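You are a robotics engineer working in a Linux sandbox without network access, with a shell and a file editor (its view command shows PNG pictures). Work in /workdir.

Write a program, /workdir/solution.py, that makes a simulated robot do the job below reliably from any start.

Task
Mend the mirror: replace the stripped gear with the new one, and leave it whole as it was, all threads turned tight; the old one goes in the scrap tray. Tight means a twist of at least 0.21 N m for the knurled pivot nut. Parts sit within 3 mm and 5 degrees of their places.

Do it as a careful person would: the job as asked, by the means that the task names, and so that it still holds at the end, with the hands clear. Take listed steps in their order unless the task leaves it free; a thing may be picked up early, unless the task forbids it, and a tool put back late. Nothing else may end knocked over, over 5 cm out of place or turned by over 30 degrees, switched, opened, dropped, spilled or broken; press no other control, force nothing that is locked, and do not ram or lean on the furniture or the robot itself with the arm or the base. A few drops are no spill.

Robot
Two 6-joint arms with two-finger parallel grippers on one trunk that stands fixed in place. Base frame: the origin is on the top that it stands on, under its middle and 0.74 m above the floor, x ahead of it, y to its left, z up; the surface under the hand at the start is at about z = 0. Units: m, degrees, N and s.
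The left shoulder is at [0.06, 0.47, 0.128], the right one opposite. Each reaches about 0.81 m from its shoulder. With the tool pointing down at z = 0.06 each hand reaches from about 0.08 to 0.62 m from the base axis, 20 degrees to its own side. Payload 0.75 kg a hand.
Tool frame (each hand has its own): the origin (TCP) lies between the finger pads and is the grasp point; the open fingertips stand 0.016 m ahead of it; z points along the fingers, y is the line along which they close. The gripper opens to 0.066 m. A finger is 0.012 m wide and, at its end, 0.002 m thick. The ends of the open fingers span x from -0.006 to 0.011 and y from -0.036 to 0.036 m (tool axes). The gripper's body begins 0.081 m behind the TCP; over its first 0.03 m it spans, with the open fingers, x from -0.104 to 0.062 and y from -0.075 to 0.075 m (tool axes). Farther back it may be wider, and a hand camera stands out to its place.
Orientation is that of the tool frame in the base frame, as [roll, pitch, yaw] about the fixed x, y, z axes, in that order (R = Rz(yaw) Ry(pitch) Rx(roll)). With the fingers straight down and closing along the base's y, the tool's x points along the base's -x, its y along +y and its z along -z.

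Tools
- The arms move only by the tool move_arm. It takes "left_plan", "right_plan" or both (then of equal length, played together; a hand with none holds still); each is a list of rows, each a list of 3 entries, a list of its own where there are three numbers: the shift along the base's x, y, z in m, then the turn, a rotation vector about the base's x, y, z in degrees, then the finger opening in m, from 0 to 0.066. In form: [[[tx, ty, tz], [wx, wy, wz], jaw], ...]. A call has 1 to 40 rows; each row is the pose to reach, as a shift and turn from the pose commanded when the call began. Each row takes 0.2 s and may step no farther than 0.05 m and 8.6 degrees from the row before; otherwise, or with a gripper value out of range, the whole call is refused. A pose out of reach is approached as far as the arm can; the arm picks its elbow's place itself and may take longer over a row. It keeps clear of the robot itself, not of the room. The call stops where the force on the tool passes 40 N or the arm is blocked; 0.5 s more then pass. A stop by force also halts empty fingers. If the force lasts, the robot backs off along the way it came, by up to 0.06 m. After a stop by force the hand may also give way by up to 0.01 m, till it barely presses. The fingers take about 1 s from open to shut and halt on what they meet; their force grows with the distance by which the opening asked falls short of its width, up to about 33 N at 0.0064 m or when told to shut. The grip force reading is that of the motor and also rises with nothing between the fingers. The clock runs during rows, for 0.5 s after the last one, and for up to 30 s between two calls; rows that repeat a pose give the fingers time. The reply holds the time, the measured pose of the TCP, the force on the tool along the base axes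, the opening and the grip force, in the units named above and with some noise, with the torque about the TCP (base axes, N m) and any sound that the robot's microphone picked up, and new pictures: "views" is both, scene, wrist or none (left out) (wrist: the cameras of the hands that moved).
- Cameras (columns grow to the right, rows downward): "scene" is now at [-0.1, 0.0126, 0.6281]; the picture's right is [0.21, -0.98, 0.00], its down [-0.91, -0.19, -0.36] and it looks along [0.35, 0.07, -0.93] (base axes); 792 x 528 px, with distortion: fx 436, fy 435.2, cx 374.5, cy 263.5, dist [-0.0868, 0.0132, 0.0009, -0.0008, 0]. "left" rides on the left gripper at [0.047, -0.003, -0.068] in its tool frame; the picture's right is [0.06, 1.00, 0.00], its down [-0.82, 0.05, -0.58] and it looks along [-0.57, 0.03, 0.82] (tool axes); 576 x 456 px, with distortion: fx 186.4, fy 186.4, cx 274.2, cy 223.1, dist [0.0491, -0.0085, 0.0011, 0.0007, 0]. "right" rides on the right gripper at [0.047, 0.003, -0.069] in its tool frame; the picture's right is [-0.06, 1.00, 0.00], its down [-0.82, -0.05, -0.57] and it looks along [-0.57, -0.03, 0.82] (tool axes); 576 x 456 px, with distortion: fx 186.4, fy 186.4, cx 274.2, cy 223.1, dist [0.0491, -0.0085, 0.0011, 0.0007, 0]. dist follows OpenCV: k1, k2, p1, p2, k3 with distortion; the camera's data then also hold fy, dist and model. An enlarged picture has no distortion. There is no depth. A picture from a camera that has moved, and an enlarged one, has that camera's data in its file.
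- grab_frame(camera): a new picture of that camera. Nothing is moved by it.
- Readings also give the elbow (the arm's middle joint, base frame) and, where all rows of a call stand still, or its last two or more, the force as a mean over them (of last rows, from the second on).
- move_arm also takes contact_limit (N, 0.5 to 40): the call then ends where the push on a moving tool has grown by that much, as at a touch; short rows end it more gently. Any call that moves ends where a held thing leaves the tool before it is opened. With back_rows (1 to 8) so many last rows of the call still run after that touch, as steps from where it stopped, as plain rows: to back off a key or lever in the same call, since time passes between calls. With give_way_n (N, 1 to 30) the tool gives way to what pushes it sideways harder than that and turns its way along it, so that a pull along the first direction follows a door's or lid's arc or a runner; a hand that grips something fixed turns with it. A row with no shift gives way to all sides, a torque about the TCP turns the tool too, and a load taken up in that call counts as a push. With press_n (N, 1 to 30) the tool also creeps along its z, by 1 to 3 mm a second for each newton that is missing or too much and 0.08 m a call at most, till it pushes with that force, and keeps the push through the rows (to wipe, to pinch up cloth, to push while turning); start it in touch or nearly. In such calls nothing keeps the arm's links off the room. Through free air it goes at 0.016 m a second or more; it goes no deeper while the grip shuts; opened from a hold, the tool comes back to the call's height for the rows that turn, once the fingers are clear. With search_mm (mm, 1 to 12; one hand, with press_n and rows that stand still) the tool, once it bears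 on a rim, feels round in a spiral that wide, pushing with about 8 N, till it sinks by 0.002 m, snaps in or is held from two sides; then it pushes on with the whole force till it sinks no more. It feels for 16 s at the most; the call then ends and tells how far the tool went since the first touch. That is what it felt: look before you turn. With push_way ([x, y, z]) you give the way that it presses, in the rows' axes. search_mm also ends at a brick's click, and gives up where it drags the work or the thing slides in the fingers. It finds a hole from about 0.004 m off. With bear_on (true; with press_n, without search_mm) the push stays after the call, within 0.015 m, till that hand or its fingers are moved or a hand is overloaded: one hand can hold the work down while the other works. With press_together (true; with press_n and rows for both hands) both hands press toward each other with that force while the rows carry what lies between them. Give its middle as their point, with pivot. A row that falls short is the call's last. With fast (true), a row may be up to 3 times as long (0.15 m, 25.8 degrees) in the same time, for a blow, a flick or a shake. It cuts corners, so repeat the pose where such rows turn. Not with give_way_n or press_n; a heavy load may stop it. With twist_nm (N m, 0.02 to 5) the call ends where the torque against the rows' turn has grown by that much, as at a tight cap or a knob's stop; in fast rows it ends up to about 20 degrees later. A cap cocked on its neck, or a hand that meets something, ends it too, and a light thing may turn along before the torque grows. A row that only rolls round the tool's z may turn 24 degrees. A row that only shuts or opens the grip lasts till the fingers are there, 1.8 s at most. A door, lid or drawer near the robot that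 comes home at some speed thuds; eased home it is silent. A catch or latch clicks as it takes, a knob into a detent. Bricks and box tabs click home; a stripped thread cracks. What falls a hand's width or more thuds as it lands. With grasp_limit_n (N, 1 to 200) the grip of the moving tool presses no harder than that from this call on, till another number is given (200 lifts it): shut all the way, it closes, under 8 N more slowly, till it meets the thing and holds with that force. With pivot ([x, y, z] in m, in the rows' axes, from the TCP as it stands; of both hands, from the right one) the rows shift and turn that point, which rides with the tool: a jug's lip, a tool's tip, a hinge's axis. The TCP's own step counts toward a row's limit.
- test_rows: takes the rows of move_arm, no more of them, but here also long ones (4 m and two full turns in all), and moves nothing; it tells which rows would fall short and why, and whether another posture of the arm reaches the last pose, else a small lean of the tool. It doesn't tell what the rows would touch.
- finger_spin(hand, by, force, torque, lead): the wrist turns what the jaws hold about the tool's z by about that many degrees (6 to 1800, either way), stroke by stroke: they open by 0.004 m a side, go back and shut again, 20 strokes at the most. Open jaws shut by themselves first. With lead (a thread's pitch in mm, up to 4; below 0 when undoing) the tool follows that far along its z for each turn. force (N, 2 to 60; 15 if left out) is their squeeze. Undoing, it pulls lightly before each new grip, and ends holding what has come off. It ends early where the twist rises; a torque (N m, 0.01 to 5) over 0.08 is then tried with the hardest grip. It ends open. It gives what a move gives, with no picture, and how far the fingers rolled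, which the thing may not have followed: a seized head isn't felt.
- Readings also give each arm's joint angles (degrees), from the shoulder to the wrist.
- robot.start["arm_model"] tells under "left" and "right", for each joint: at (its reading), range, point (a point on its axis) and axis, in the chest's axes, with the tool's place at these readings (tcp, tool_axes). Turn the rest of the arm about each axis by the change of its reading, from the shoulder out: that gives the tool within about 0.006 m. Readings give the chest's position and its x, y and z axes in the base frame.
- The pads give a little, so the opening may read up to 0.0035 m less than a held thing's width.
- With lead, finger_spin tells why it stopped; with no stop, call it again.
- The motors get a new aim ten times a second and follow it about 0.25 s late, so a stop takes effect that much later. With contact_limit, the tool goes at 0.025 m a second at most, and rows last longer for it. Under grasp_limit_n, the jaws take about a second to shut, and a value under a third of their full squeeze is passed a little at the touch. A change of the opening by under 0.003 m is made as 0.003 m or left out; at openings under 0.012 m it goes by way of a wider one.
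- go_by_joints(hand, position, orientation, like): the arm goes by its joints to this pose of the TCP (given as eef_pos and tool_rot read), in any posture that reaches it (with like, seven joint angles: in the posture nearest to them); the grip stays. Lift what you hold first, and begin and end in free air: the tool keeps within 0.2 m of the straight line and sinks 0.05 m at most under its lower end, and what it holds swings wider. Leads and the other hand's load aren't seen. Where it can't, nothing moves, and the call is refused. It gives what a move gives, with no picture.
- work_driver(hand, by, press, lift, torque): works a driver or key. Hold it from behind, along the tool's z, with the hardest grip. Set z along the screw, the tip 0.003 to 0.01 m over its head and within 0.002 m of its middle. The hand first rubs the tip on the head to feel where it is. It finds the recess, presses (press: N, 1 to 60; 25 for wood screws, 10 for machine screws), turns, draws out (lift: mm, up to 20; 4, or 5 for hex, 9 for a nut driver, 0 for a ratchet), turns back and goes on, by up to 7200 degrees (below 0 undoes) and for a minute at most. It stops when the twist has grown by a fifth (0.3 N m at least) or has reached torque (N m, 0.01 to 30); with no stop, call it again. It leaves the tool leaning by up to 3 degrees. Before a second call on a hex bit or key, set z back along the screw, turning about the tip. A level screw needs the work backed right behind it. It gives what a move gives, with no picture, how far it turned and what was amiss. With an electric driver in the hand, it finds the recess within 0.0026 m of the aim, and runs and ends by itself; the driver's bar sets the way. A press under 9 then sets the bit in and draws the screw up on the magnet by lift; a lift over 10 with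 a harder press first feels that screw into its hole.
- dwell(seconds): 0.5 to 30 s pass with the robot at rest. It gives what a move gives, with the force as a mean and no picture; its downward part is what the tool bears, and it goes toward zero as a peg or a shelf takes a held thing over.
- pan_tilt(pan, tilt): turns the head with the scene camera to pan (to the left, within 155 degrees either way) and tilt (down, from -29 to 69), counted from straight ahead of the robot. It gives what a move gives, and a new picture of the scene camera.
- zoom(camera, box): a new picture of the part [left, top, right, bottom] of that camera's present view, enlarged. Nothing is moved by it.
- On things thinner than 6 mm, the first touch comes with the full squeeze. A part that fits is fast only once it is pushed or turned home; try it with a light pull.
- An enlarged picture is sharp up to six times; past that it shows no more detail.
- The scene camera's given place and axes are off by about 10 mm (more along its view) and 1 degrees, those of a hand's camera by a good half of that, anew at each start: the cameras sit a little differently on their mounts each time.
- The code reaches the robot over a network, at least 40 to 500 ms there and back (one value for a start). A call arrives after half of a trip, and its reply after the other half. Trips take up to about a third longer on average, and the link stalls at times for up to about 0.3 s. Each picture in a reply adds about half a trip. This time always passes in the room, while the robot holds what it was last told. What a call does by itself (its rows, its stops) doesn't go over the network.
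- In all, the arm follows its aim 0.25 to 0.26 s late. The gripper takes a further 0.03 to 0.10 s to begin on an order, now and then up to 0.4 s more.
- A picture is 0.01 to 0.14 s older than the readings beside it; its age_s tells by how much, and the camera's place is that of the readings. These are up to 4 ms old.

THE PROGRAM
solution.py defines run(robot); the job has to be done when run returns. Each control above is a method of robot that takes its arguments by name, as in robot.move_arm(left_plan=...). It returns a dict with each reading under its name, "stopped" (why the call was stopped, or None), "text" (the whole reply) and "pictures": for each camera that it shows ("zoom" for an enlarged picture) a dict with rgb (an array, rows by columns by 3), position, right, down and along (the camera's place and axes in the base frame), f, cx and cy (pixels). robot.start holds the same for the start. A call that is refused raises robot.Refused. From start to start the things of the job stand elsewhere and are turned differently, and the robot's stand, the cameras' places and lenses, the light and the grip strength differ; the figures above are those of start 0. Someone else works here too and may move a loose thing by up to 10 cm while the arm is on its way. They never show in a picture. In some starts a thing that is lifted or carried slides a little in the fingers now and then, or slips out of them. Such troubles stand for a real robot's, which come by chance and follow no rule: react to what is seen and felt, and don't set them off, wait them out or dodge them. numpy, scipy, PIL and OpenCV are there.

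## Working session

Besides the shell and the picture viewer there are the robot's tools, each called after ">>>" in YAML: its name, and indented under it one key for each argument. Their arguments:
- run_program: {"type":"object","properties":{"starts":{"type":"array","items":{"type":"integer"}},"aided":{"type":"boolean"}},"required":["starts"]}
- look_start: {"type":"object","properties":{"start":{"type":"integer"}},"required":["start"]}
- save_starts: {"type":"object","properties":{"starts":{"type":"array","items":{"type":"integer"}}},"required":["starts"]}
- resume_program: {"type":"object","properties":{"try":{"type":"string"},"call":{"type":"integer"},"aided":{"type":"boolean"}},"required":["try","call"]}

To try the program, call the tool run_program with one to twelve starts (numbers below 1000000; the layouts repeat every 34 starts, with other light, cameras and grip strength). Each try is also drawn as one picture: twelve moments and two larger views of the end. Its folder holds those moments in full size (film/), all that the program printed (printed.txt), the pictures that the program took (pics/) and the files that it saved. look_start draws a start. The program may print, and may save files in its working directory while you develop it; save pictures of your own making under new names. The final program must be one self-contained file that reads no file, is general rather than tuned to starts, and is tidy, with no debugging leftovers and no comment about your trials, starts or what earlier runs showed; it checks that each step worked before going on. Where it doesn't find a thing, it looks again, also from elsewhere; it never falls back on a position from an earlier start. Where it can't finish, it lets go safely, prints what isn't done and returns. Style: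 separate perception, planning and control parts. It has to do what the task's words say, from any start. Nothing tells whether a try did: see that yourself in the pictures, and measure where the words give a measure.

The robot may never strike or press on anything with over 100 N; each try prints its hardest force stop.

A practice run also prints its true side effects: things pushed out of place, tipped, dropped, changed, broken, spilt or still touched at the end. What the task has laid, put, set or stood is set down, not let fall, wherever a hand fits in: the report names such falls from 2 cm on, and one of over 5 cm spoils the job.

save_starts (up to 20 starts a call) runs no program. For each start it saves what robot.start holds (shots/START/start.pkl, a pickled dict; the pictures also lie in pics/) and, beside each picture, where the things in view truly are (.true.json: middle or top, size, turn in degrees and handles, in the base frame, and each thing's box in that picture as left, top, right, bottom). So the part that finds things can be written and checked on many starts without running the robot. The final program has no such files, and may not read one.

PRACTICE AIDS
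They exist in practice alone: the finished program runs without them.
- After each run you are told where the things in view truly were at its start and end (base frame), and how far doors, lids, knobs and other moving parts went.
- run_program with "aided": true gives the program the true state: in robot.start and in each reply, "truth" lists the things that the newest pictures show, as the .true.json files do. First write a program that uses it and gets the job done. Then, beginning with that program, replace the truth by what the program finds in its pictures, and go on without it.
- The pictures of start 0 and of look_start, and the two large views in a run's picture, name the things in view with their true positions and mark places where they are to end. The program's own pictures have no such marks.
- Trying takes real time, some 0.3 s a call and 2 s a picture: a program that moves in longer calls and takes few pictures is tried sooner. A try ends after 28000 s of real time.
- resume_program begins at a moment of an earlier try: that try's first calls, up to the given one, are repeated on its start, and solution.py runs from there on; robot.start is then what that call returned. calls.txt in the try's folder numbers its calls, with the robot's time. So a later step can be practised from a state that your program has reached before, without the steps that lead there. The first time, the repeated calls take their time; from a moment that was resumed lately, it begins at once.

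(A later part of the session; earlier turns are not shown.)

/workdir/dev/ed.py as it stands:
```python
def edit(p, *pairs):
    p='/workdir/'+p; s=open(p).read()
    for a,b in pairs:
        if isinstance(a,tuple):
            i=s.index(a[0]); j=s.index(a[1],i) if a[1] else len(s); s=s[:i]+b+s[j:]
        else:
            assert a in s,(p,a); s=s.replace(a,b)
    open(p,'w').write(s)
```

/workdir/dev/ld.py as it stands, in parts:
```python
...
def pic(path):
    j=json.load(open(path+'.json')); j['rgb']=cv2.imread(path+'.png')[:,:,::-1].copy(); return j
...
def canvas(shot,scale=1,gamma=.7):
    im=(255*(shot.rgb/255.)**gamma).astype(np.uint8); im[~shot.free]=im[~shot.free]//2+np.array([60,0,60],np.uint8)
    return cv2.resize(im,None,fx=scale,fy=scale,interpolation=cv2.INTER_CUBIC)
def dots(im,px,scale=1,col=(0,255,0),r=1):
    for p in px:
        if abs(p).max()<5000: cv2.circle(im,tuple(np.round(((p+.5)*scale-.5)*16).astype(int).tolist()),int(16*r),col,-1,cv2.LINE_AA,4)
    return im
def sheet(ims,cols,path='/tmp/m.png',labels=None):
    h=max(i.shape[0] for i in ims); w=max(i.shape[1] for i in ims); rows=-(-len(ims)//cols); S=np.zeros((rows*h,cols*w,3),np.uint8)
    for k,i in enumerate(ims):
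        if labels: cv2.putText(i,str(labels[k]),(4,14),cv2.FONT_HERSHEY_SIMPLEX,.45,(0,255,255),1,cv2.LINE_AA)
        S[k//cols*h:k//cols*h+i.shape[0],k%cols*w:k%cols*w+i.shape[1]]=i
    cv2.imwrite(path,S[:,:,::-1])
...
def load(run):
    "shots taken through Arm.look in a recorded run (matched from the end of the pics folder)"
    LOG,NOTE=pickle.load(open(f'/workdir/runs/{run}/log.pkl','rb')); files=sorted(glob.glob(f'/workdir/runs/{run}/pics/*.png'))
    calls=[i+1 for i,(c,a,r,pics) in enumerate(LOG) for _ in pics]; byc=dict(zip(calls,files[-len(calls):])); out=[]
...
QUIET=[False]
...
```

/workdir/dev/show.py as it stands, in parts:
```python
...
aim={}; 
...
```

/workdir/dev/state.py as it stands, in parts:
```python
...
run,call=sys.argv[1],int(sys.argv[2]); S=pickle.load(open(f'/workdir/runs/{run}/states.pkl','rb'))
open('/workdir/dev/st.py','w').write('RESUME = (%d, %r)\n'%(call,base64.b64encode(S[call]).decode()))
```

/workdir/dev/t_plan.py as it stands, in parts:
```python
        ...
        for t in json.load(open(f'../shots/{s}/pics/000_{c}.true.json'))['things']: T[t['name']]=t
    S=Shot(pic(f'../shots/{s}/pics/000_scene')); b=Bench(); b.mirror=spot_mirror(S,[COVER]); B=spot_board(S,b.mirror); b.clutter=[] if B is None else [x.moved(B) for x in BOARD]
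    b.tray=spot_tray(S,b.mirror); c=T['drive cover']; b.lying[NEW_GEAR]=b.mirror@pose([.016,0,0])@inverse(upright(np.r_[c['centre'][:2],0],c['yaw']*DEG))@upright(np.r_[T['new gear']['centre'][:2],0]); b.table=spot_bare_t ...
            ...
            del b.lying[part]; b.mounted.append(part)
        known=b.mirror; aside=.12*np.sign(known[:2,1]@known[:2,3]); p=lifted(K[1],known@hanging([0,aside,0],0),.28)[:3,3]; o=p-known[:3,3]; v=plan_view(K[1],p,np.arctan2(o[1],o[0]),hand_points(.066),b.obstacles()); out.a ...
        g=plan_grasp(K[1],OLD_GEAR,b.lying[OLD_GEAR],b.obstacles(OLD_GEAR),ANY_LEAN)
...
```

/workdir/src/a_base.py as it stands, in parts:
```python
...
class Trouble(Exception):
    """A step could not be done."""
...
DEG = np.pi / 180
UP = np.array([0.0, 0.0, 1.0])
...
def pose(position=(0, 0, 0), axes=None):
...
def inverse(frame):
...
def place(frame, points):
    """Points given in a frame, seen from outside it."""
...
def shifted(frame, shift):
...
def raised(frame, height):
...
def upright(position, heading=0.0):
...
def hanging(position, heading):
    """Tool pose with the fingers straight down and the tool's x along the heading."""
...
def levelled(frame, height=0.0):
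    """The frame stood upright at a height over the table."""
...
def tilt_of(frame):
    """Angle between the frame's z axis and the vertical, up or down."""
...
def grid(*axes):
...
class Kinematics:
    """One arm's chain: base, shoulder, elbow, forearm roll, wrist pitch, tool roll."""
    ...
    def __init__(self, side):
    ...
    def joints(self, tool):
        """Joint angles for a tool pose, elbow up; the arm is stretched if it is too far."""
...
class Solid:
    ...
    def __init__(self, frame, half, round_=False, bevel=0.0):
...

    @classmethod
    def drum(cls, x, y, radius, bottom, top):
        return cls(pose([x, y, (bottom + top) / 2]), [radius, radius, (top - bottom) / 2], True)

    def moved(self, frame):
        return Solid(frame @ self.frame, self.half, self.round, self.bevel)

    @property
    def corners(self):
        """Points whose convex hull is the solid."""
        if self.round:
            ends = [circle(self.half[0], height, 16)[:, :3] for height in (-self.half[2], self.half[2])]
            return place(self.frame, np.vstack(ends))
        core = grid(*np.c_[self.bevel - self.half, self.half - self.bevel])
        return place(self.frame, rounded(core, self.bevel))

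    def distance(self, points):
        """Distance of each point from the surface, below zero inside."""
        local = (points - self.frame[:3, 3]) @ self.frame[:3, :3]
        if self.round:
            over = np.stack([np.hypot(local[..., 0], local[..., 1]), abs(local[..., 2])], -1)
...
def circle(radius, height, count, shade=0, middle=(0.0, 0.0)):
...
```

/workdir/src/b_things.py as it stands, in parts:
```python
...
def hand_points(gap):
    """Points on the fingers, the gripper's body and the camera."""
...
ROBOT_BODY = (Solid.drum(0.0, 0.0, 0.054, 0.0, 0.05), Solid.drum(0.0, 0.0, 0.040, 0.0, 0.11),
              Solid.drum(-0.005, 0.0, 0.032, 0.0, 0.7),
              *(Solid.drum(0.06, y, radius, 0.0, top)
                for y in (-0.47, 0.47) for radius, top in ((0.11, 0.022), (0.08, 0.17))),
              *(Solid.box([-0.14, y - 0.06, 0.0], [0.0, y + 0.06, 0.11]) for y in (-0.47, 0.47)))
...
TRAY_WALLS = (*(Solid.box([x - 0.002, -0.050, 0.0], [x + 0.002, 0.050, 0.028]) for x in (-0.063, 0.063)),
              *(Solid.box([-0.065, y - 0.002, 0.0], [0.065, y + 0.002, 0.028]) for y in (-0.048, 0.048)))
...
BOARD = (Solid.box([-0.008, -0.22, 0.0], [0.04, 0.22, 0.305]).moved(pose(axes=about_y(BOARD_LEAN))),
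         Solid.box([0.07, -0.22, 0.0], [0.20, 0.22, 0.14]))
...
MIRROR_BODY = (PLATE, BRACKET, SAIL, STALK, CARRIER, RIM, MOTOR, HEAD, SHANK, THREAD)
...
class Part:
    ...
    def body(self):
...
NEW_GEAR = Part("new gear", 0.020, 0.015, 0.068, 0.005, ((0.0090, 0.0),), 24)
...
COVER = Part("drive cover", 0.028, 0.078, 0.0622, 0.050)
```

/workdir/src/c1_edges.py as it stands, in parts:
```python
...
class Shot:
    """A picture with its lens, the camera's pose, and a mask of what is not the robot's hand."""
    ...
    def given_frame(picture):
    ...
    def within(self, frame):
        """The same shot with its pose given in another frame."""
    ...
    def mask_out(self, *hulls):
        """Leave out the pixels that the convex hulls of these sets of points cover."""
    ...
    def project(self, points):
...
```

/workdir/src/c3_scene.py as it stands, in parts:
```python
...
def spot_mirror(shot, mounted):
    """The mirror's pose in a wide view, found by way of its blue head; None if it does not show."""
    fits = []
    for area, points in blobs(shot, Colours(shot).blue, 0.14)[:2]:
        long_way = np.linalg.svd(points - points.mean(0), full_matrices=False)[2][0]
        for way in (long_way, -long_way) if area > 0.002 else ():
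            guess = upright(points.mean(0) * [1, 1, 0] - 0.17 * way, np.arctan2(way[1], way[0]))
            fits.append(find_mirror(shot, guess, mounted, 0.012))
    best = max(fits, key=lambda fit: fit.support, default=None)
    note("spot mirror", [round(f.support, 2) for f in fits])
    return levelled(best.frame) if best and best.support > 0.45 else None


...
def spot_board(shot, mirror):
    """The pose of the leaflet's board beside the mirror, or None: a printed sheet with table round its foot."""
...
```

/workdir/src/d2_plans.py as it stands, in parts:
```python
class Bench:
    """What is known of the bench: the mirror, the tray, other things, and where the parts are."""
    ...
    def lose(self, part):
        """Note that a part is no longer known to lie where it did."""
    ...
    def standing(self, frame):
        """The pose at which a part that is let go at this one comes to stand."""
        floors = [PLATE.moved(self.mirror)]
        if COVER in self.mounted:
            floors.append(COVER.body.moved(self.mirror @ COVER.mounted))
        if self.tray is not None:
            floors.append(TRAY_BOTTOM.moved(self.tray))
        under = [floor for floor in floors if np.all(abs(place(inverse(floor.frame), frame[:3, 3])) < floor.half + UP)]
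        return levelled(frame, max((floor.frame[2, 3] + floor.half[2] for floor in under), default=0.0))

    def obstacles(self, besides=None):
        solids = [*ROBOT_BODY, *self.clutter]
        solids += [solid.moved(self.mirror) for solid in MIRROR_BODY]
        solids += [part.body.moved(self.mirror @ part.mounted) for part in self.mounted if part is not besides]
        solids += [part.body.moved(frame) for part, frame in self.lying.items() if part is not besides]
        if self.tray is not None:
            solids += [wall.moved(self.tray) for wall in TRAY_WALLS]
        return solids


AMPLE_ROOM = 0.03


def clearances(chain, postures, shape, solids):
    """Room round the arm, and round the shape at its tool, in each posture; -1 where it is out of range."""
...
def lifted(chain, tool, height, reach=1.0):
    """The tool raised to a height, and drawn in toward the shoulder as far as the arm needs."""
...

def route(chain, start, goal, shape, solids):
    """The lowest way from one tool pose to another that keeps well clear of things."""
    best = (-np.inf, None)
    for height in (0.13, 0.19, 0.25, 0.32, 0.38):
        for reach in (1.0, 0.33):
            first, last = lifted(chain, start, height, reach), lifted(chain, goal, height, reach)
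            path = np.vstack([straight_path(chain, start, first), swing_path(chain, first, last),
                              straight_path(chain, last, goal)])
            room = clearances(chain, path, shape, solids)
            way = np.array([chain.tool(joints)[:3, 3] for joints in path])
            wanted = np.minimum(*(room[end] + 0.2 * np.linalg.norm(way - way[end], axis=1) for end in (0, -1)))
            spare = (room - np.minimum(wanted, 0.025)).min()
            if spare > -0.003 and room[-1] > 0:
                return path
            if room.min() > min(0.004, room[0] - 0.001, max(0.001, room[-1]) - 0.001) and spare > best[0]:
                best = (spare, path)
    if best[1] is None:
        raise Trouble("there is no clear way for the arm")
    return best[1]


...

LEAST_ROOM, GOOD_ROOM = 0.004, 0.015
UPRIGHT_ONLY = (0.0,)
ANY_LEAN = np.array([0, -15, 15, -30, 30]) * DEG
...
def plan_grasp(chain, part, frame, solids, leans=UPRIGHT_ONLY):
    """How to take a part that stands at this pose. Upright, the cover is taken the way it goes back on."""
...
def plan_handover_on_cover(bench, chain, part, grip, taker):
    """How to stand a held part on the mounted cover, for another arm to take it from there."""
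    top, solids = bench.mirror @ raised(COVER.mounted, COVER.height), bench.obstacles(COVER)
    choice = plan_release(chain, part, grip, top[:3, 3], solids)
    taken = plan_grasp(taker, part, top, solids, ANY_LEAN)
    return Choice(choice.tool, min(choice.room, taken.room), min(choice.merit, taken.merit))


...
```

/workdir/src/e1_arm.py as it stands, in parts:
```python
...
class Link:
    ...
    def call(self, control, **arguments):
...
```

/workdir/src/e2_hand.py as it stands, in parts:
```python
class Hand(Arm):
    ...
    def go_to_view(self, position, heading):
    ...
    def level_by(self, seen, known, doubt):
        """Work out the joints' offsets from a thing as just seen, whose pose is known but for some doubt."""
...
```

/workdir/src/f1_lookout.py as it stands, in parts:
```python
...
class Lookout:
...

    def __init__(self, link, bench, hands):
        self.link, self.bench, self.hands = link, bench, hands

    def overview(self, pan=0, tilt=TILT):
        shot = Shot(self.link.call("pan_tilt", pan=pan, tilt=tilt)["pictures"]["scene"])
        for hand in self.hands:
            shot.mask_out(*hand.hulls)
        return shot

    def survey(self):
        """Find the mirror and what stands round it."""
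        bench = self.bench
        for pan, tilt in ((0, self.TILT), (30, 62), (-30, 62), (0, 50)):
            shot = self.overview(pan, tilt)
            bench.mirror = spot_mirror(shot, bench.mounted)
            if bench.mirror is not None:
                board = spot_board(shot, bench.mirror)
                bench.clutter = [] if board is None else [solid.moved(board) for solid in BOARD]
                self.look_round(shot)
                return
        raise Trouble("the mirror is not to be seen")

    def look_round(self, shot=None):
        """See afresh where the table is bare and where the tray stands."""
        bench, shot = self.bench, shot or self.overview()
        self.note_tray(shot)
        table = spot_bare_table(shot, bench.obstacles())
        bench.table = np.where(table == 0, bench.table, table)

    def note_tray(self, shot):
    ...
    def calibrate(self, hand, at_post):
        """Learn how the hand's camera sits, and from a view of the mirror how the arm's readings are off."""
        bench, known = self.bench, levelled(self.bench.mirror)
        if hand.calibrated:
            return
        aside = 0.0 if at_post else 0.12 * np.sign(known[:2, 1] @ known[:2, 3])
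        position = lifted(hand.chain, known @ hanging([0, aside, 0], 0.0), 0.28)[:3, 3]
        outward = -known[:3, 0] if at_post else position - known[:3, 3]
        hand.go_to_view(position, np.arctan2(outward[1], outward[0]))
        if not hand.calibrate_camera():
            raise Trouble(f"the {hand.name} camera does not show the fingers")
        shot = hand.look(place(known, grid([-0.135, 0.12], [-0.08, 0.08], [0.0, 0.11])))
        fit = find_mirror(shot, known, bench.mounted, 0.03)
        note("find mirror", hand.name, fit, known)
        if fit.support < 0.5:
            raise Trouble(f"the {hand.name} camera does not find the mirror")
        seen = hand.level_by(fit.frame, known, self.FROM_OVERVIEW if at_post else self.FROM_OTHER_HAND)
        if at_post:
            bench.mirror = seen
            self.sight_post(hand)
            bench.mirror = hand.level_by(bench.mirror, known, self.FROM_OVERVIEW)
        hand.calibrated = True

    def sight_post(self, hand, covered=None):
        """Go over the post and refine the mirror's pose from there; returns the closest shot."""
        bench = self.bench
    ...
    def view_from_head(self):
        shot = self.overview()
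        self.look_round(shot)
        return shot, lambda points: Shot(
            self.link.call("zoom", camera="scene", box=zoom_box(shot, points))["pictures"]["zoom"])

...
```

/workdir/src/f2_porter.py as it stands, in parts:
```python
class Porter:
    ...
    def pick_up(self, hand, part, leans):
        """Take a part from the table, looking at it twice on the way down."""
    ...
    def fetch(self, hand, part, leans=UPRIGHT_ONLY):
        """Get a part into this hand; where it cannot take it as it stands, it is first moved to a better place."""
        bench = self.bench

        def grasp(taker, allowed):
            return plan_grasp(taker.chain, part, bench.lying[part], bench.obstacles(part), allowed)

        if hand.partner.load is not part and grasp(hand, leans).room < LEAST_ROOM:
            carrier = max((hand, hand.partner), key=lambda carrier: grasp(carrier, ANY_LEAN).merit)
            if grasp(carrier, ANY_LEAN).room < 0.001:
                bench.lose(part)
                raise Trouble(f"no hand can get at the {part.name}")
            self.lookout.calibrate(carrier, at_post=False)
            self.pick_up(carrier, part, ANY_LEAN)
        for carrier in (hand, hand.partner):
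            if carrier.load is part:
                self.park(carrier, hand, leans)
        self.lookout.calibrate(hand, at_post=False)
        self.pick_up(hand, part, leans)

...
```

```bash
cd /workdir; cat > /tmp/e.py <<'EOF'
import sys; sys.path.insert(0,'/workdir/dev')
from ed import edit
edit('src/c3_scene.py',("return levelled(best.frame) if best and","return best.frame if best and"))
edit('src/d2_plans.py',
 (("    def obstacles(self, besides=None):","AMPLE_ROOM ="),'''    def obstacles(self, besides=None):
        """The solids to keep clear of. With a part to be taken, that and all below it is left out."""
        solids = [*ROBOT_BODY, *self.clutter]
        solids += [solid.moved(self.mirror) for solid in MIRROR_BODY]
        solids += [part.body.moved(self.mirror @ part.mounted) for part in self.mounted if part is not besides]
        solids += [part.body.moved(frame) for part, frame in self.lying.items() if part is not besides]
        if self.tray is not None:
            solids += [wall.moved(self.tray) for wall in TRAY_WALLS]
        floor = self.lying[besides][2, 3] if besides in self.lying else 0.0
        return [solid for solid in solids if floor < 0.006 or solid.top > floor + 0.008]


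'''),
 ("max((floor.frame[2, 3] + floor.half[2] for floor in under), default=0.0)","max((floor.top for floor in under), default=0.0)"),
 ('''    top, solids = bench.mirror @ raised(COVER.mounted, COVER.height), bench.obstacles(COVER)
''','''    top = bench.mirror @ raised(COVER.mounted, COVER.height)
    solids = [solid for solid in bench.obstacles() if solid.top > top[2, 3] + 0.008]
'''))
edit('src/a_base.py',
 ('''    @property
    def corners(self):''','''    @property
    def top(self):
        return self.frame[2, 3] + abs(self.frame[2, :3]) @ self.half

    @property
    def corners(self):'''))
edit('src/f1_lookout.py',
 (("    def __init__(self, link","    def look_round("),'''    def __init__(self, link, bench, hands):
        self.link, self.bench, self.hands = link, bench, hands
        self.head_shift = np.zeros(3)

    def head_shot(self, picture):
        return Shot(picture, shifted(Shot.given_frame(picture), self.head_shift))

    def overview(self, pan=0, tilt=TILT):
        shot = self.head_shot(self.link.call("pan_tilt", pan=pan, tilt=tilt)["pictures"]["scene"])
        for hand in self.hands:
            shot.mask_out(*hand.hulls)
        return shot

    def survey(self):
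        """Find the mirror and what stands round it. The mirror's height corrects that of the head's camera."""
        bench = self.bench
        for pan, tilt in ((0, self.TILT), (30, 62), (-30, 62), (0, 50)):
            shot = self.overview(pan, tilt)
            mirror = spot_mirror(shot, bench.mounted)
            if mirror is not None:
                bench.mirror, self.head_shift = levelled(mirror), -mirror[2, 3] * UP
                shot.frame = shifted(shot.frame, self.head_shift)
                board = spot_board(shot, bench.mirror)
                bench.clutter = [] if board is None else [solid.moved(board) for solid in BOARD]
                self.look_round(shot)
                return
        raise Trouble("the mirror is not to be seen")

'''),
 ('''            bench.mirror = hand.level_by(bench.mirror, known, self.FROM_OVERVIEW)
''','''            bench.mirror = hand.level_by(bench.mirror, known, self.FROM_OVERVIEW)
            shift = (bench.mirror - known)[:3, 3] * [1, 1, 0]
            self.head_shift += shift
            bench.clutter = [solid.moved(pose(shift)) for solid in bench.clutter]
'''),
 (("        aside = 0.0 if at_post","        if not hand.calibrate_camera"),'''        position = place(known, 0.28 * UP) if at_post else plan_side_view(hand.chain, known)
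        outward = -known[:3, 0] if at_post else position - known[:3, 3]
        hand.go_to_view(position, np.arctan2(outward[1], outward[0]))
'''),
 ('''lambda points: Shot(
            self.link''','''lambda points: self.head_shot(
            self.link'''))
edit('src/d2_plans.py',
 ('''def route(chain,''','''def plan_side_view(chain, mirror):
    """The nearest place over the table beside the mirror's head that the arm on that side reaches."""
    aside = 0.13 * np.sign(mirror[:2, 1] @ mirror[:2, 3])
    places = place(mirror, grid(np.arange(0.0, 0.5, 0.02), [aside], [0.28]))
    return places[np.argmax(np.linalg.norm((places - chain.shoulder)[:, :2], axis=1) < 0.47)]


def route(chain,'''))
EOF
python3 /tmp/e.py; cd dev; cat > t4.py <<'EOF'
from ld import *
QUIET[0]=True
for s in map(int,sys.argv[1:]):
    T={}
    for c in('scene','left','right'):
        for t in json.load(open(f'../shots/{s}/pics/000_{c}.true.json'))['things']: T[t['name']]=t
    c=T['drive cover']; b=Bench(); b.mirror=upright(np.r_[c['centre'][:2],0],c['yaw']*DEG)@pose([-.016,0,0]); b.mounted=[]
    F=upright(np.r_[T['new gear']['centre'][:2],0]); K=sorted([Kinematics(1),Kinematics(-1)],key=lambda k:place(inverse(b.mirror),k.shoulder)[0])
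    print(s,place(inverse(b.mirror),F[:3,3]))
    for leans in (UPRIGHT_ONLY,ANY_LEAN,np.array([0,-15,15,-30,30,-45,45])*DEG):
        g=plan_grasp(K[0],NEW_GEAR,F,b.obstacles(),leans); j=K[0].joints(g.tool)
        r=[clearances(K[0],[j],hand_points(.058),[x])[0] for x in b.obstacles()]
        print('   %.0fmm lean %.0f'%(g.room*1e3,np.degrees(tilt_of(g.tool))),np.degrees(j).round(),[(i,round(1e3*x)) for i,x in enumerate(r) if x<.02])
EOF
python3 t4.py 0 5 6 12 14 18
```

```text
0 [-0.145 -0.057  0.   ]
   22mm lean 0 [-85.  -8. 144.   0.  45. -10.] []
   30mm lean 15 [-84. -18. 154.  -3.  29.   9.] []
   30mm lean 15 [-84. -18. 154.  -3.  29.   9.] []
5 [-0.196  0.03   0.   ]
   -4mm lean 0 [ 59. -26. 158.   0.  47. -91.] [(3, -1), (4, -4)]
   4mm lean 15 [ 47. -14. 151.   9.  56.  25.] [(3, 6), (4, 4), (10, 15)]
   4mm lean 15 [ 47. -14. 151.   9.  56.  25.] [(3, 6), (4, 4), (10, 15)]
6 [-0.231  0.073  0.   ]
   -6mm lean 0 [ 76. -26. 159.   0.  48.  91.] [(3, -3), (4, -6)]
   10mm lean 15 [ 76. -12. 150.   0.  58.   1.] [(4, 10), (10, 13)]
   10mm lean 15 [ 76. -12. 150.   0.  58.   1.] [(4, 10), (10, 13)]
12 [ 0.054 -0.089  0.   ]
   -2mm lean 0 [-93.   7. 124.   0.  49.  72.] [(9, 10), (13, 18), (14, 11), (15, 8), (16, -2), (17, 14), (18, 17)]
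   19mm lean 30 [-111.   15.  120.   32.   61.   49.] [(9, 19)]
   19mm lean 30 [-111.   15.  120.   32.   61.   49.] [(9, 19)]
14 [ 0.149 -0.108  0.   ]
   -6mm lean 0 [ 68.  50.  51.   0.  79. -22.] [(16, -6)]
   30mm lean 30 [57. 50. 56. 31. 78. 79.] []
   30mm lean 30 [57. 50. 56. 31. 78. 79.] []
18 [-0.265  0.045  0.   ]
   7mm lean 0 [-42. -22. 156.   0.  46.  93.] [(5, 10), (6, 7)]
   28mm lean 15 [-42.  -9. 146.   1.  58.   2.] []
   28mm lean 15 [-42.  -9. 146.   1.  58.   2.] []
```

```bash
cd /workdir/dev; ls ../runs/022_start0/pics | grep png | tr '\n' ' '; cat > t5.py <<'EOF'
from ld import *
QUIET[0]=True
ims=[]
for s in (5,6,18,1):
    T={t['name']:t for t in json.load(open(f'../shots/{s}/pics/000_scene.true.json'))['things']}
    S=Shot(pic(f'../shots/{s}/pics/000_scene')); f=spot_mirror(S,[COVER]); c=T['drive cover']; true=upright(np.r_[c['centre'][:2],0],c['yaw']*DEG)@pose([-.016,0,0])
    S=S.within(inverse(true@inverse(f))); im=canvas(S,4,.4); y=.47 if c['yaw']<0 else -.47
    for r,z,col in((.11,0,(0,255,0)),(.07,.01,(255,255,0)),(.06,.075,(255,0,0)),(.05,.128,(0,255,255))):
        dots(im,S.project(circle(r,z,40,middle=(.06,y))[:,:3]),4,col,1.5)
    p=(4*S.project(np.array([.06,y,.04]))).astype(int); x0=int(np.clip(p[0]-330,0,4*792-640)); y0=int(np.clip(p[1]-300,0,4*528-600))
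    ims.append(im[y0:y0+600,x0:x0+640].copy())
sheet(ims,2)
EOF
python3 t5.py
```

```text
000_left.png 000_right.png 000_scene.png 001_left.png 002_right.png 003_scene.png 009_zoom.png 012_zoom.png 013_zoom.png 015_zoom.png 016_scene.png 017_zoom.png 019_zoom.png 025_zoom.png 026_scene.png 028_zoom.png 044_zoom.png 045_zoom.png 123_zoom.png 124_scene.png 126_zoom.png 140_zoom.png 141_zoom.png 146_zoom.png 147_scene.png 149_zoom.png 162_zoom.png 163_zoom.png 169_zoom.png 170_scene.png 172_zoom.png 185_zoom.png 186_zoom.png 192_zoom.png 193_scene.png 195_zoom.png 208_zoom.png 210_zoom.png 218_zoom.png 220_zoom.png 258_zoom.png 259_zoom.png 262_zoom.png 264_zoom.png 269_zoom.png 271_zoom.png 304_zoom.png 305_zoom.png 307_zoom.png 309_zoom.png 316_zoom.png 318_zoom.png 349_zoom.png 350_zoom.png 352_zoom.png 355_zoom.png 362_zoom.png 364_zoom.png 486_zoom.png 487_zoom.png 489_zoom.png 492_zoom.png 498_zoom.png 500_zoom.png 516_zoom.png 524_zoom.png 527_zoom.png 529_zoom.png 530_zoom.png 532_zoom.png 534_zoom.png 540_zoom.png 541_scene.png 543_right.png 544_zoom.png 556_right.png 557_zoom.png 
```

View /tmp/m.png

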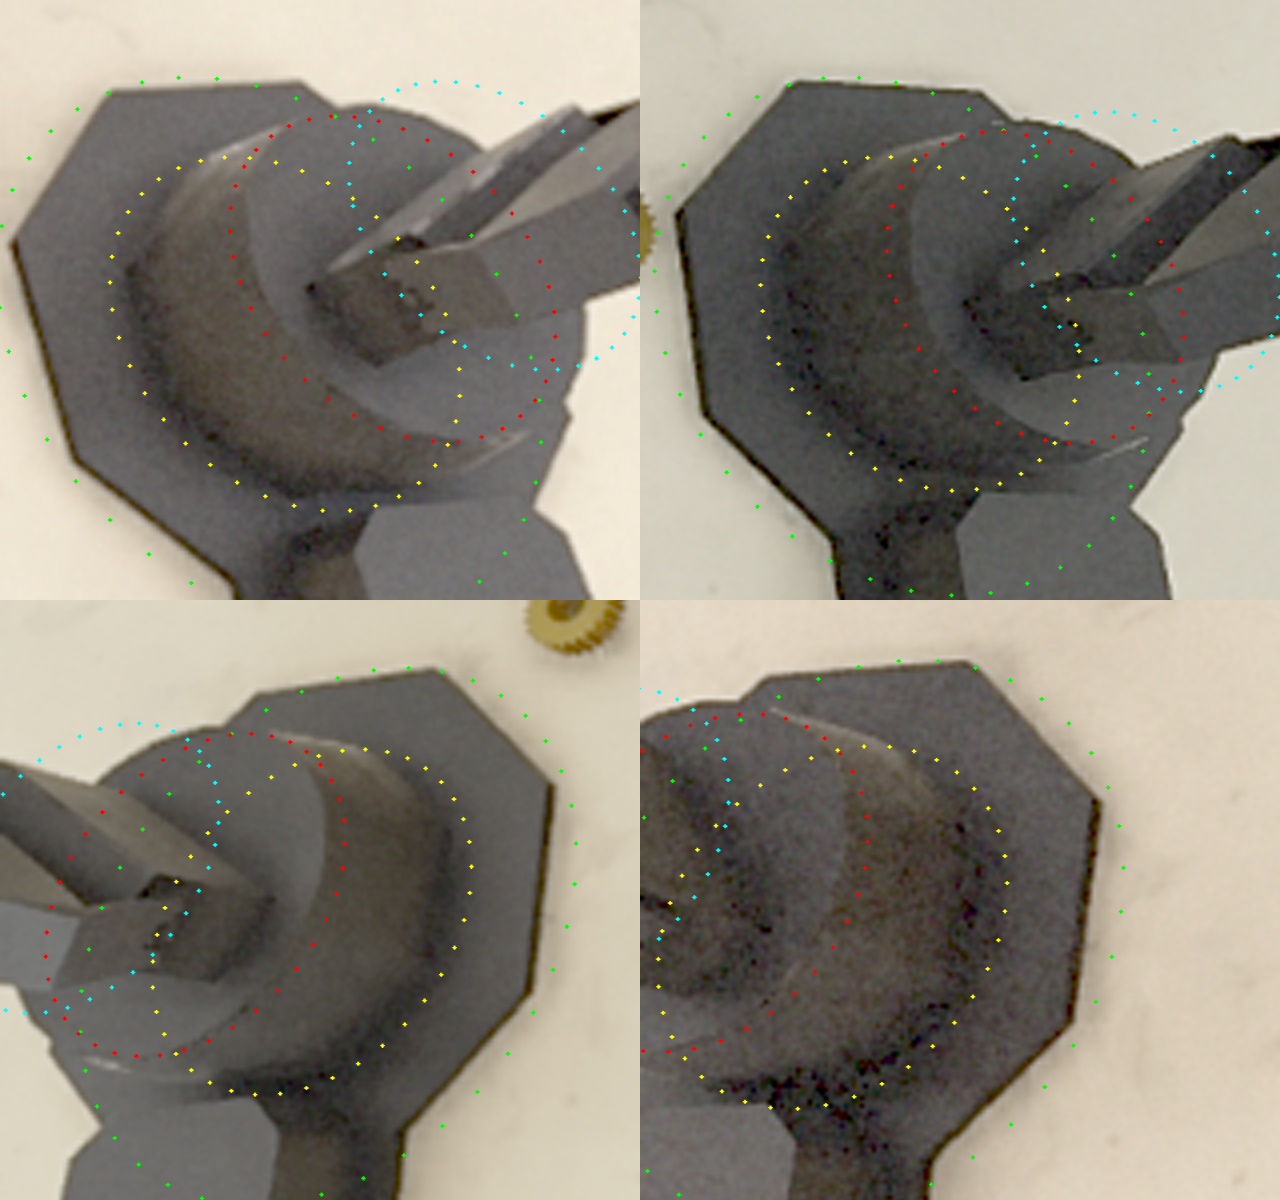

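```bash
cd /workdir; cat > /tmp/e.py <<'EOF'
import sys; sys.path.insert(0,'/workdir/dev')
from ed import edit
edit('src/b_things.py',("((0.11, 0.022), (0.08, 0.17))","((0.108, 0.022), (0.088, 0.06), (0.066, 0.17))"))
edit('src/f2_porter.py',
 (("        if hand.partner.load is not part and grasp","        for carrier in (hand, hand.partner):"),'''        if hand.partner.load is not part and grasp(hand, leans).room < FAIR_ROOM:
            carrier = max((hand, hand.partner), key=lambda carrier: grasp(carrier, ANY_LEAN).merit)
            room = grasp(carrier, ANY_LEAN).room
            if room < 0.001:
                bench.lose(part)
                raise Trouble(f"no hand can get at the {part.name}")
            if grasp(hand, leans).room < max(LEAST_ROOM, room - 0.002):
                self.lookout.calibrate(carrier, at_post=False)
                self.pick_up(carrier, part, ANY_LEAN)
'''))
edit('src/d2_plans.py',("LEAST_ROOM, GOOD_ROOM = 0.004, 0.015","LEAST_ROOM, FAIR_ROOM, GOOD_ROOM = 0.004, 0.008, 0.015"))
edit('dev/t_plan.py',("b.mirror=spot_mirror(S,[COVER]);","f=spot_mirror(S,[COVER]); c=T['drive cover']; true=upright(np.r_[c['centre'][:2],0],c['yaw']*DEG)@pose([-.016,0,0]); S.frame=shifted(S.frame,(true-f)[:3,3]); b.mirror=true;"),
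 ("aside=.12*np.sign(known[:2,1]@known[:2,3]); p=lifted(K[1],known@hanging([0,aside,0],0),.28)[:3,3];","p=plan_side_view(K[1],known);"),("QUIET[0]=True","QUIET[0]=True"))
EOF
python3 /tmp/e.py; cd dev; python3 t4.py 5 6 18;  (python3 t_plan.py 0 1 2 3 4 5 6 7 8 9 > /tmp/p1 2>&1 &  python3 t_plan.py 10 11 12 13 14 15 16 17 18 19 > /tmp/p2 2>&1; wait); cat /tmp/p1 /tmp/p2; cd ..; ./build.sh dev/rec.py; python3 -c "import solution"
```

```text
5 [-0.196  0.03   0.   ]
   4mm lean 0 [ 58. -25. 158.   0.  47.  43.] [(3, 5), (4, 9), (5, 4)]
   9mm lean 15 [ 51. -13. 150.   6.  57.  17.] [(3, 16), (5, 17), (12, 9), (13, 18)]
   9mm lean 15 [ 51. -13. 150.   6.  57.  17.] [(3, 16), (5, 17), (12, 9), (13, 18)]
6 [-0.231  0.073  0.   ]
   2mm lean 0 [ 77. -26. 159.   0.  47. -43.] [(3, 2), (4, 7), (5, 2)]
   14mm lean 15 [ 85. -13. 150.  -6.  57. -16.] [(3, 14), (5, 15), (12, 15)]
   14mm lean 15 [ 85. -13. 150.  -6.  57. -16.] [(3, 14), (5, 15), (12, 15)]
18 [-0.265  0.045  0.   ]
   15mm lean 0 [-41. -22. 156.   0.  46.   4.] [(7, 18), (8, 15)]
   30mm lean 15 [-42.  -9. 146.   1.  58.   2.] []
   30mm lean 15 [-42.  -9. 146.   1.  58.   2.] []
0 post [0.14 0.1 ] [-100.  120.] hand-over 29mm 0 17 22 27 22 30 view [0.16 0.13 0.28] take 29mm 0 tray 4mm 0/0 3s
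1 post [0.14 0.1 ] [-100.  120.] hand-over 29mm 0 30 22 30 20 30 view [0.16 0.13 0.28] take 29mm 0 tray 6mm 15/15 3s
2 post [0.14 0.  ] [-160.   60.] hand-over 10mm 0 24 25 30 30 30 view [0.06 0.13 0.28] cover 29mm take 30mm 0 tray 18mm 0/0 12s
3 post [0.14 0.1 ] [-100.  120.] hand-over 29mm 0 22 30 30 21 30 view [0.16 0.13 0.28] take 29mm 0 tray 14mm 0/0 3s
4 post [0.14 0.1 ] [-100.  120.] hand-over 29mm 0 26 17 21 30 30 view [0.16 0.13 0.28] take 29mm 0 tray 23mm 0/0 4s
5 post [ 0.16 -0.15] [-130.   90.] hand-over 21mm 0 4 22 29 22 30 view [ 0.22 -0.13  0.28] take 30mm 15 tray 7mm 15/0 2s
6 post [ 0.16 -0.1 ] [-130.   90.] hand-over 21mm 0 2 [13, -1000] 22 30 20 30 view [ 0.18 -0.13  0.28] take 30mm 15 tray 5mm 15/0 2s
7 post [0.14 0.1 ] [-100.  120.] hand-over 20mm 0 29 17 21 28 30 view [0.16 0.13 0.28] take 14mm 0 tray 23mm 0/0 3s
8 post [0.14 0.1 ] [-100.  120.] hand-over 12mm 0 22 19 30 20 30 view [0.16 0.13 0.28] cover 28mm take 28mm 15 tray 20mm 0/15 14s
9 post [0.14 0.1 ] [-100.  120.] hand-over 8mm 30 22 29 30 21 30 view [0.16 0.13 0.28] cover 28mm take 28mm 15 tray 13mm 0/15 7s
10 post [ 0.12 -0.05] [-30.  70.] hand-over 26mm 0 22 29 28 24 30 view [ 0.1  -0.13  0.28] take 30mm 15 tray 22mm 15/0 3s
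11 post [ 0.22 -0.15] [-140.   80.] hand-over 29mm 15 29 29 29 20 30 view [ 0.26 -0.13  0.28] take 29mm 15 tray 23mm 0/15 9s
12 post [0.14 0.2 ] [-90. 130.] hand-over 29mm 0 -2 [5, -25] 26 28 29 30 view [0.26 0.13 0.28] take 29mm 0 tray 23mm 0/0 4s
13 post [0.14 0.1 ] [-100.  120.] hand-over 20mm 0 19 30 30 22 30 view [0.16 0.13 0.28] take 14mm 0 tray 6mm 0/0 3s
14 post [ 0.16 -0.1 ] [-130.   90.] hand-over 30mm 0 -6 [29, 30] 22 30 20 30 view [ 0.18 -0.13  0.28] take 24mm 0 tray 10mm 0/0 3s
15 post [0.14 0.  ] [-160.   60.] hand-over 25mm 0 24 21 30 30 30 view [0.06 0.13 0.28] take 21mm 0 tray 9mm 30/30 2s
16 post [ 0.22 -0.15] [-140.   80.] hand-over 29mm 15 30 25 29 20 30 view [ 0.26 -0.13  0.28] take 29mm 15 tray 21mm 15/0 9s
17 post [ 0.16 -0.1 ] [-130.   90.] hand-over 21mm 0 30 30 30 20 30 view [ 0.18 -0.13  0.28] take 30mm 15 tray 21mm 15/0 7s
18 post [0.14 0.1 ] [-100.  120.] hand-over 8mm 0 12 30 30 20 30 view [0.16 0.13 0.28] cover 28mm take 28mm 15 tray 11mm 0/15 9s
19 post [ 0.16 -0.25] [-140.   80.] hand-over 21mm 0 21 30 30 20 30 view [ 0.32 -0.13  0.28] take 30mm 15 tray 21mm 15/0 4s
```

>>> run_program:
  starts: [5,8,12,14]
  aided: true

```text
start 5: the program ran to its end; ended at 295 s after 188 calls; force stops 0; side effects: none; picture: runs/023_start5/film.png
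truly, at the start (base frame, m): new gear middle [0.135, -0.347, 0.008], turned 78.0 degrees; drive cover middle [0.165, -0.135, 0.101], turned 90.0 degrees; scrap top [0.111, 0.131, 0.004], turned 118.0 degrees
truly, at the end (base frame, m): new gear middle [0.135, -0.347, 0.008], turned 78.0 degrees; thrust ring middle [0.315, -0.236, 0.005], turned 88.0 degrees; pivot spring middle [0.255, -0.317, 0.012], turned 28.0 degrees; knurled pivot nut middle [0.053, -0.301, 0.007], turned 7.0 degrees; drive cover middle [0.012, -0.18, 0.039], turned 88.0 degrees; stripped gear middle [0.314, -0.016, 0.008], turned 44.0 degrees; scrap top [0.111, 0.131, 0.004], turned 118.0 degrees
put on the new gear [181] TROUBLE the fingers missed the new gear
put on the new gear [181] TROUBLE go_by_joints was refused: it found no way there; nothing moved
put on the new gear [181] TROUBLE go_by_joints was refused: it found no way there; nothing moved
put on the new gear [181] TROUBLE go_by_joints was refused: it found no way there; nothing moved
put on the new gear [181] TROUBLE go_by_joints was refused: it found no way there; nothing moved
put on the new gear [181] TROUBLE go_by_joints was refused: it found no way there; nothing moved
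Stopped: go_by_joints was refused: it found no way there; nothing moved. Not done: put on the new gear; put on the thrust ring; put on the pivot spring; put on the pivot nut; put on the drive cover; lay the stripped gear in the scrap tray; clear the hands.

start 8: the program ran to its end; ended at 1218 s after 787 calls; force stops 0; side effects: none; picture: runs/023_start8/film.png
truly, at the start (base frame, m): new gear middle [0.046, 0.266, 0.008], turned 71.0 degrees; drive cover middle [0.135, 0.085, 0.101], turned -90.0 degrees; scrap top [0.254, -0.197, 0.004], turned -125.0 degrees; leaflet middle [0.365, 0.161, 0.133], turned -71.0 degrees; scrap tray middle [0.254, -0.197, 0.014], turned -125.0 degrees; parts box middle [0.635, -0.43, 0.035], turned -85.0 degrees
truly, at the end (base frame, m): new gear middle [0.135, 0.1, 0.076], turned 71.0 degrees; pivot spring middle [0.135, 0.101, 0.105], turned -107.0 degrees; knurled pivot nut middle [0.135, 0.1, 0.124], turned -143.0 degrees; drive cover middle [0.135, 0.085, 0.101], turned -90.0 degrees; stripped gear middle [0.256, -0.199, 0.012], turned -79.0 degrees; scrap top [0.254, -0.197, 0.004], turned -125.0 degrees; leaflet middle [0.365, 0.161, 0.133], turned -71.0 degrees; scrap tray middle [0.254, -0.197, 0.014], turned -125.0 degrees; parts box middle [0.635, -0.43, 0.035], turned -85.0 degrees
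put on the new gear [187] TROUBLE the new gear slipped from the fingers
put on the pivot nut [404] TROUBLE the pivot nut slipped from the fingers
put on the pivot nut [529] TROUBLE the pivot nut slipped from the fingers
lay the stripped gear in the scrap tray [751] TROUBLE the stripped gear is not where it was
The mirror is mended, and the stripped gear lies in the scrap tray.

start 12: the program ran to its end; ended at 811 s after 539 calls; force stops 0; side effects: none; picture: runs/023_start12/film.png
truly, at the start (base frame, m): new gear middle [0.046, 0.147, 0.008], turned -4.0 degrees; drive cover middle [0.135, 0.185, 0.101], turned -90.0 degrees; scrap top [0.141, -0.206, 0.004], turned -101.0 degrees; leaflet middle [0.467, 0.255, 0.133], turned -75.0 degrees; scrap tray middle [0.141, -0.206, 0.014], turned -101.0 degrees
truly, at the end (base frame, m): drive cover middle [0.135, 0.185, 0.101], turned -90.0 degrees; stripped gear middle [0.137, -0.209, 0.012], turned 174.0 degrees; scrap top [0.142, -0.206, 0.004], turned -101.0 degrees; leaflet middle [0.467, 0.255, 0.133], turned -75.0 degrees; scrap tray middle [0.142, -0.206, 0.014], turned -101.0 degrees
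put on the pivot spring [322] TROUBLE the pivot spring is not down on its seat
The mirror is mended, and the stripped gear lies in the scrap tray.

start 14: the program ran to its end; ended at 973 s after 556 calls; force stops 0; side effects: none; picture: runs/023_start14/film.png
truly, at the start (base frame, m): new gear middle [0.273, 0.048, 0.008], turned -29.0 degrees; drive cover middle [0.165, -0.085, 0.101], turned 90.0 degrees; scrap top [0.119, 0.241, 0.004], turned 66.0 degrees; scrap tray middle [0.119, 0.241, 0.014], turned 66.0 degrees
truly, at the end (base frame, m): drive cover middle [0.165, -0.085, 0.101], turned 90.0 degrees; stripped gear middle [0.123, 0.237, 0.012], turned 146.0 degrees; scrap top [0.119, 0.241, 0.004], turned 66.0 degrees; scrap tray middle [0.119, 0.241, 0.014], turned 66.0 degrees
put on the new gear [185] TROUBLE the new gear is not where it was
put on the new gear [194] TROUBLE the new gear is not where it was
put on the new gear [203] TROUBLE the new gear is not where it was
put on the new gear [212] TROUBLE the new gear is not where it was
The mirror is mended, and the stripped gear lies in the scrap tray.
```

```bash
cd /workdir
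ls -la --time-style=full-iso runs/023*/notes.txt; tail -22 runs/023_start5/notes.txt; head -14 runs/023_start5/notes.txt; cd dev; python3 show.py 023_start5 0 170-188
```

```text
-rw-r--r-- 1 agent agent 12316 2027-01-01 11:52:42.919884955 +0000 runs/023_start12/notes.txt
-rw-r--r-- 1 agent agent 12440 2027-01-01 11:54:52.416572566 +0000 runs/023_start14/notes.txt
-rw-r--r-- 1 agent agent  4049 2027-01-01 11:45:03.297451511 +0000 runs/023_start5/notes.txt
-rw-r--r-- 1 agent agent 14583 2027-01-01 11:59:25.256699044 +0000 runs/023_start8/notes.txt
[147] rest thrust ring 0.0011
== take off the stripped gear call 150 t 240.5
[153] sight post  0.83/612 [ 0.  -0.1 -0. ] deg [0.2 0.3 0.4] mm
[153] on post stripped gear 0.7768 2.1000
[158] load stripped gear 0.85/124 [ 0.1 -0.  -4.8] deg [-0.5  1.1 -0.7] mm
[159] spot tray 0.9660
[161] load stripped gear 0.80/124 [ -0.1   0.3 -14.9] deg [ 0.5 -0.   0. ] mm
[164] feel 32.6000 0.6000 1.5000
[165] feel 30.1000 0.2000 2.5000
[166] feel 27.6000 0.6000 3.8000
[167] feel 25.1000 1.1000 8.2000
[168] feel 22.6000 3.4000 11.3000
[168] rest stripped gear 0.0020
== put on the new gear call 171 t 275.5
[173] find new gear 0.96/144 [-0.4  0.7  0.5] deg [-2.7 -2.3  3.1] mm
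[175] find new gear 0.99/144 [-0.3 -0.2  0.6] deg [ 0.3  0.8 -0.5] mm
[181] TROUBLE the fingers missed the new gear
[181] TROUBLE go_by_joints was refused: it found no way there; nothing moved
[181] TROUBLE go_by_joints was refused: it found no way there; nothing moved
[181] TROUBLE go_by_joints was refused: it found no way there; nothing moved
[181] TROUBLE go_by_joints was refused: it found no way there; nothing moved
[181] TROUBLE go_by_joints was refused: it found no way there; nothing moved
== look over the bench call 2 t 0.0
[3] spot mirror [0.16, 0.82]
[3] spot board [0.44, 0.74]
[3] spot tray 0.9664
[11] find mirror right 0.91/280 [0.1 0.7 1.7] deg [-15.  -13.5  -1.1] mm
[11] offsets [-0.5, 0.3, -0.6, -0.8, 0.2, 0.5]
[13] sight post  0.89/240 [ 0.1 -0.1  0.1] deg [0.3 1.4 0.3] mm
[13] offsets [-0.6, 0.4, -0.6, -0.7, 0.2, 0.5]
[14] spot tray 0.9662
[15] search new gear 0.95/144 [ 0.9 -0.1  8.8] deg [-4.3  5.1  8.8] mm [ 0.1458 -0.3529  0.    ]
== take off the drive cover call 15 t 21.2
[17] sight post  0.90/240 [ 0. -0.  0.] deg [-0.   0.2  0.2] mm
[17] on post drive cover 0.8646 0.0000
[22] SOUND pop
170 t273.4 1 d [0. 0. 0.] [0. 0. 0.] p [315.5 -17.   22.5] F [1.5, 2.9, 0.6] T 0.01 g 0.0492 0.1 roll 14.5  
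171 t275.5 7 d [-0.2 -0.6 30.2] [0.  0.  0.1] p [316.  -16.6  47.3] F [5.7, 11.8, -0.6] T 0.01 g 0.0492 0.1 roll 14.5  
172 t280.1 18 d [-174.5 -329.7   47.8] [ -9.   13.4 -20.9] p [ 141.5 -344.5  109.9] F [1.6, 1.3, 0.3] T 0.03 g 0.0582 0.0 roll 21.3  
174 t282.5 8 d [ -2.   -2.3 -65.4] [-0.1 -0.1 -0.1] p [ 139.  -347.4   54.8] F [1.4, 0.5, 4.5] T 0.06 g 0.0582 0.1 roll 19.9  
176 t284.0 3 d [-0.7 -0.2 -2.4] [-0.1  0.3  0.1] p [ 138.8 -347.6   54.5] F [0.5, 0.8, 4.2] T 0.06 g 0.0582 0.0 roll 19.9  
177 t284.9 7 d [ -1.2  -1.2 -23.6] [-0.2  0.2 -0. ] p [ 138.7 -347.7   54.4] F [-0.3, -0.5, 3.7] T 0.03 g 0.0582 0.0 roll 19.9  
178 t285.9 4 d [-1.7 -0.7 -1.7] [-0.   0.4  0. ] p [ 138.6 -347.8   54.3] F [0.6, 0.1, 3.8] T 0.06 g 0.0582 0.0 roll 19.9  
179 t286.8 4 d [-1.7 -0.7 -1.7] [-0.   0.4  0. ] p [ 138.5 -347.8   54.4] F [1.0, 0.0, 3.8] T 0.06 g 0.0582 0.2 roll 19.9  
180 t288.5 1 d [0. 0. 0.] [0. 0. 0.] p [ 138.5 -348.    53.7] F [0.3, -0.9, 2.7] T 0.03 g 0.0 26.2 roll 19.4 {'grasp_limit_n': 200} 
181 t290.3 1 d [0. 0. 0.] [0. 0. 0.] p [ 137.8 -347.5   53.7] F [1.1, -0.6, 1.2] T -0.03 g 0.0582 0.1 roll 19.8  
182 t295.1 13 d [ 126.8 -113.6  239.7] [  4.2 -14.6 -22.2] p [ 266.6 -460.2  289.1] F [-0.1, 0.0, -1.9] T -0.02 g 0.0582 0.1 roll -0.9  
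```

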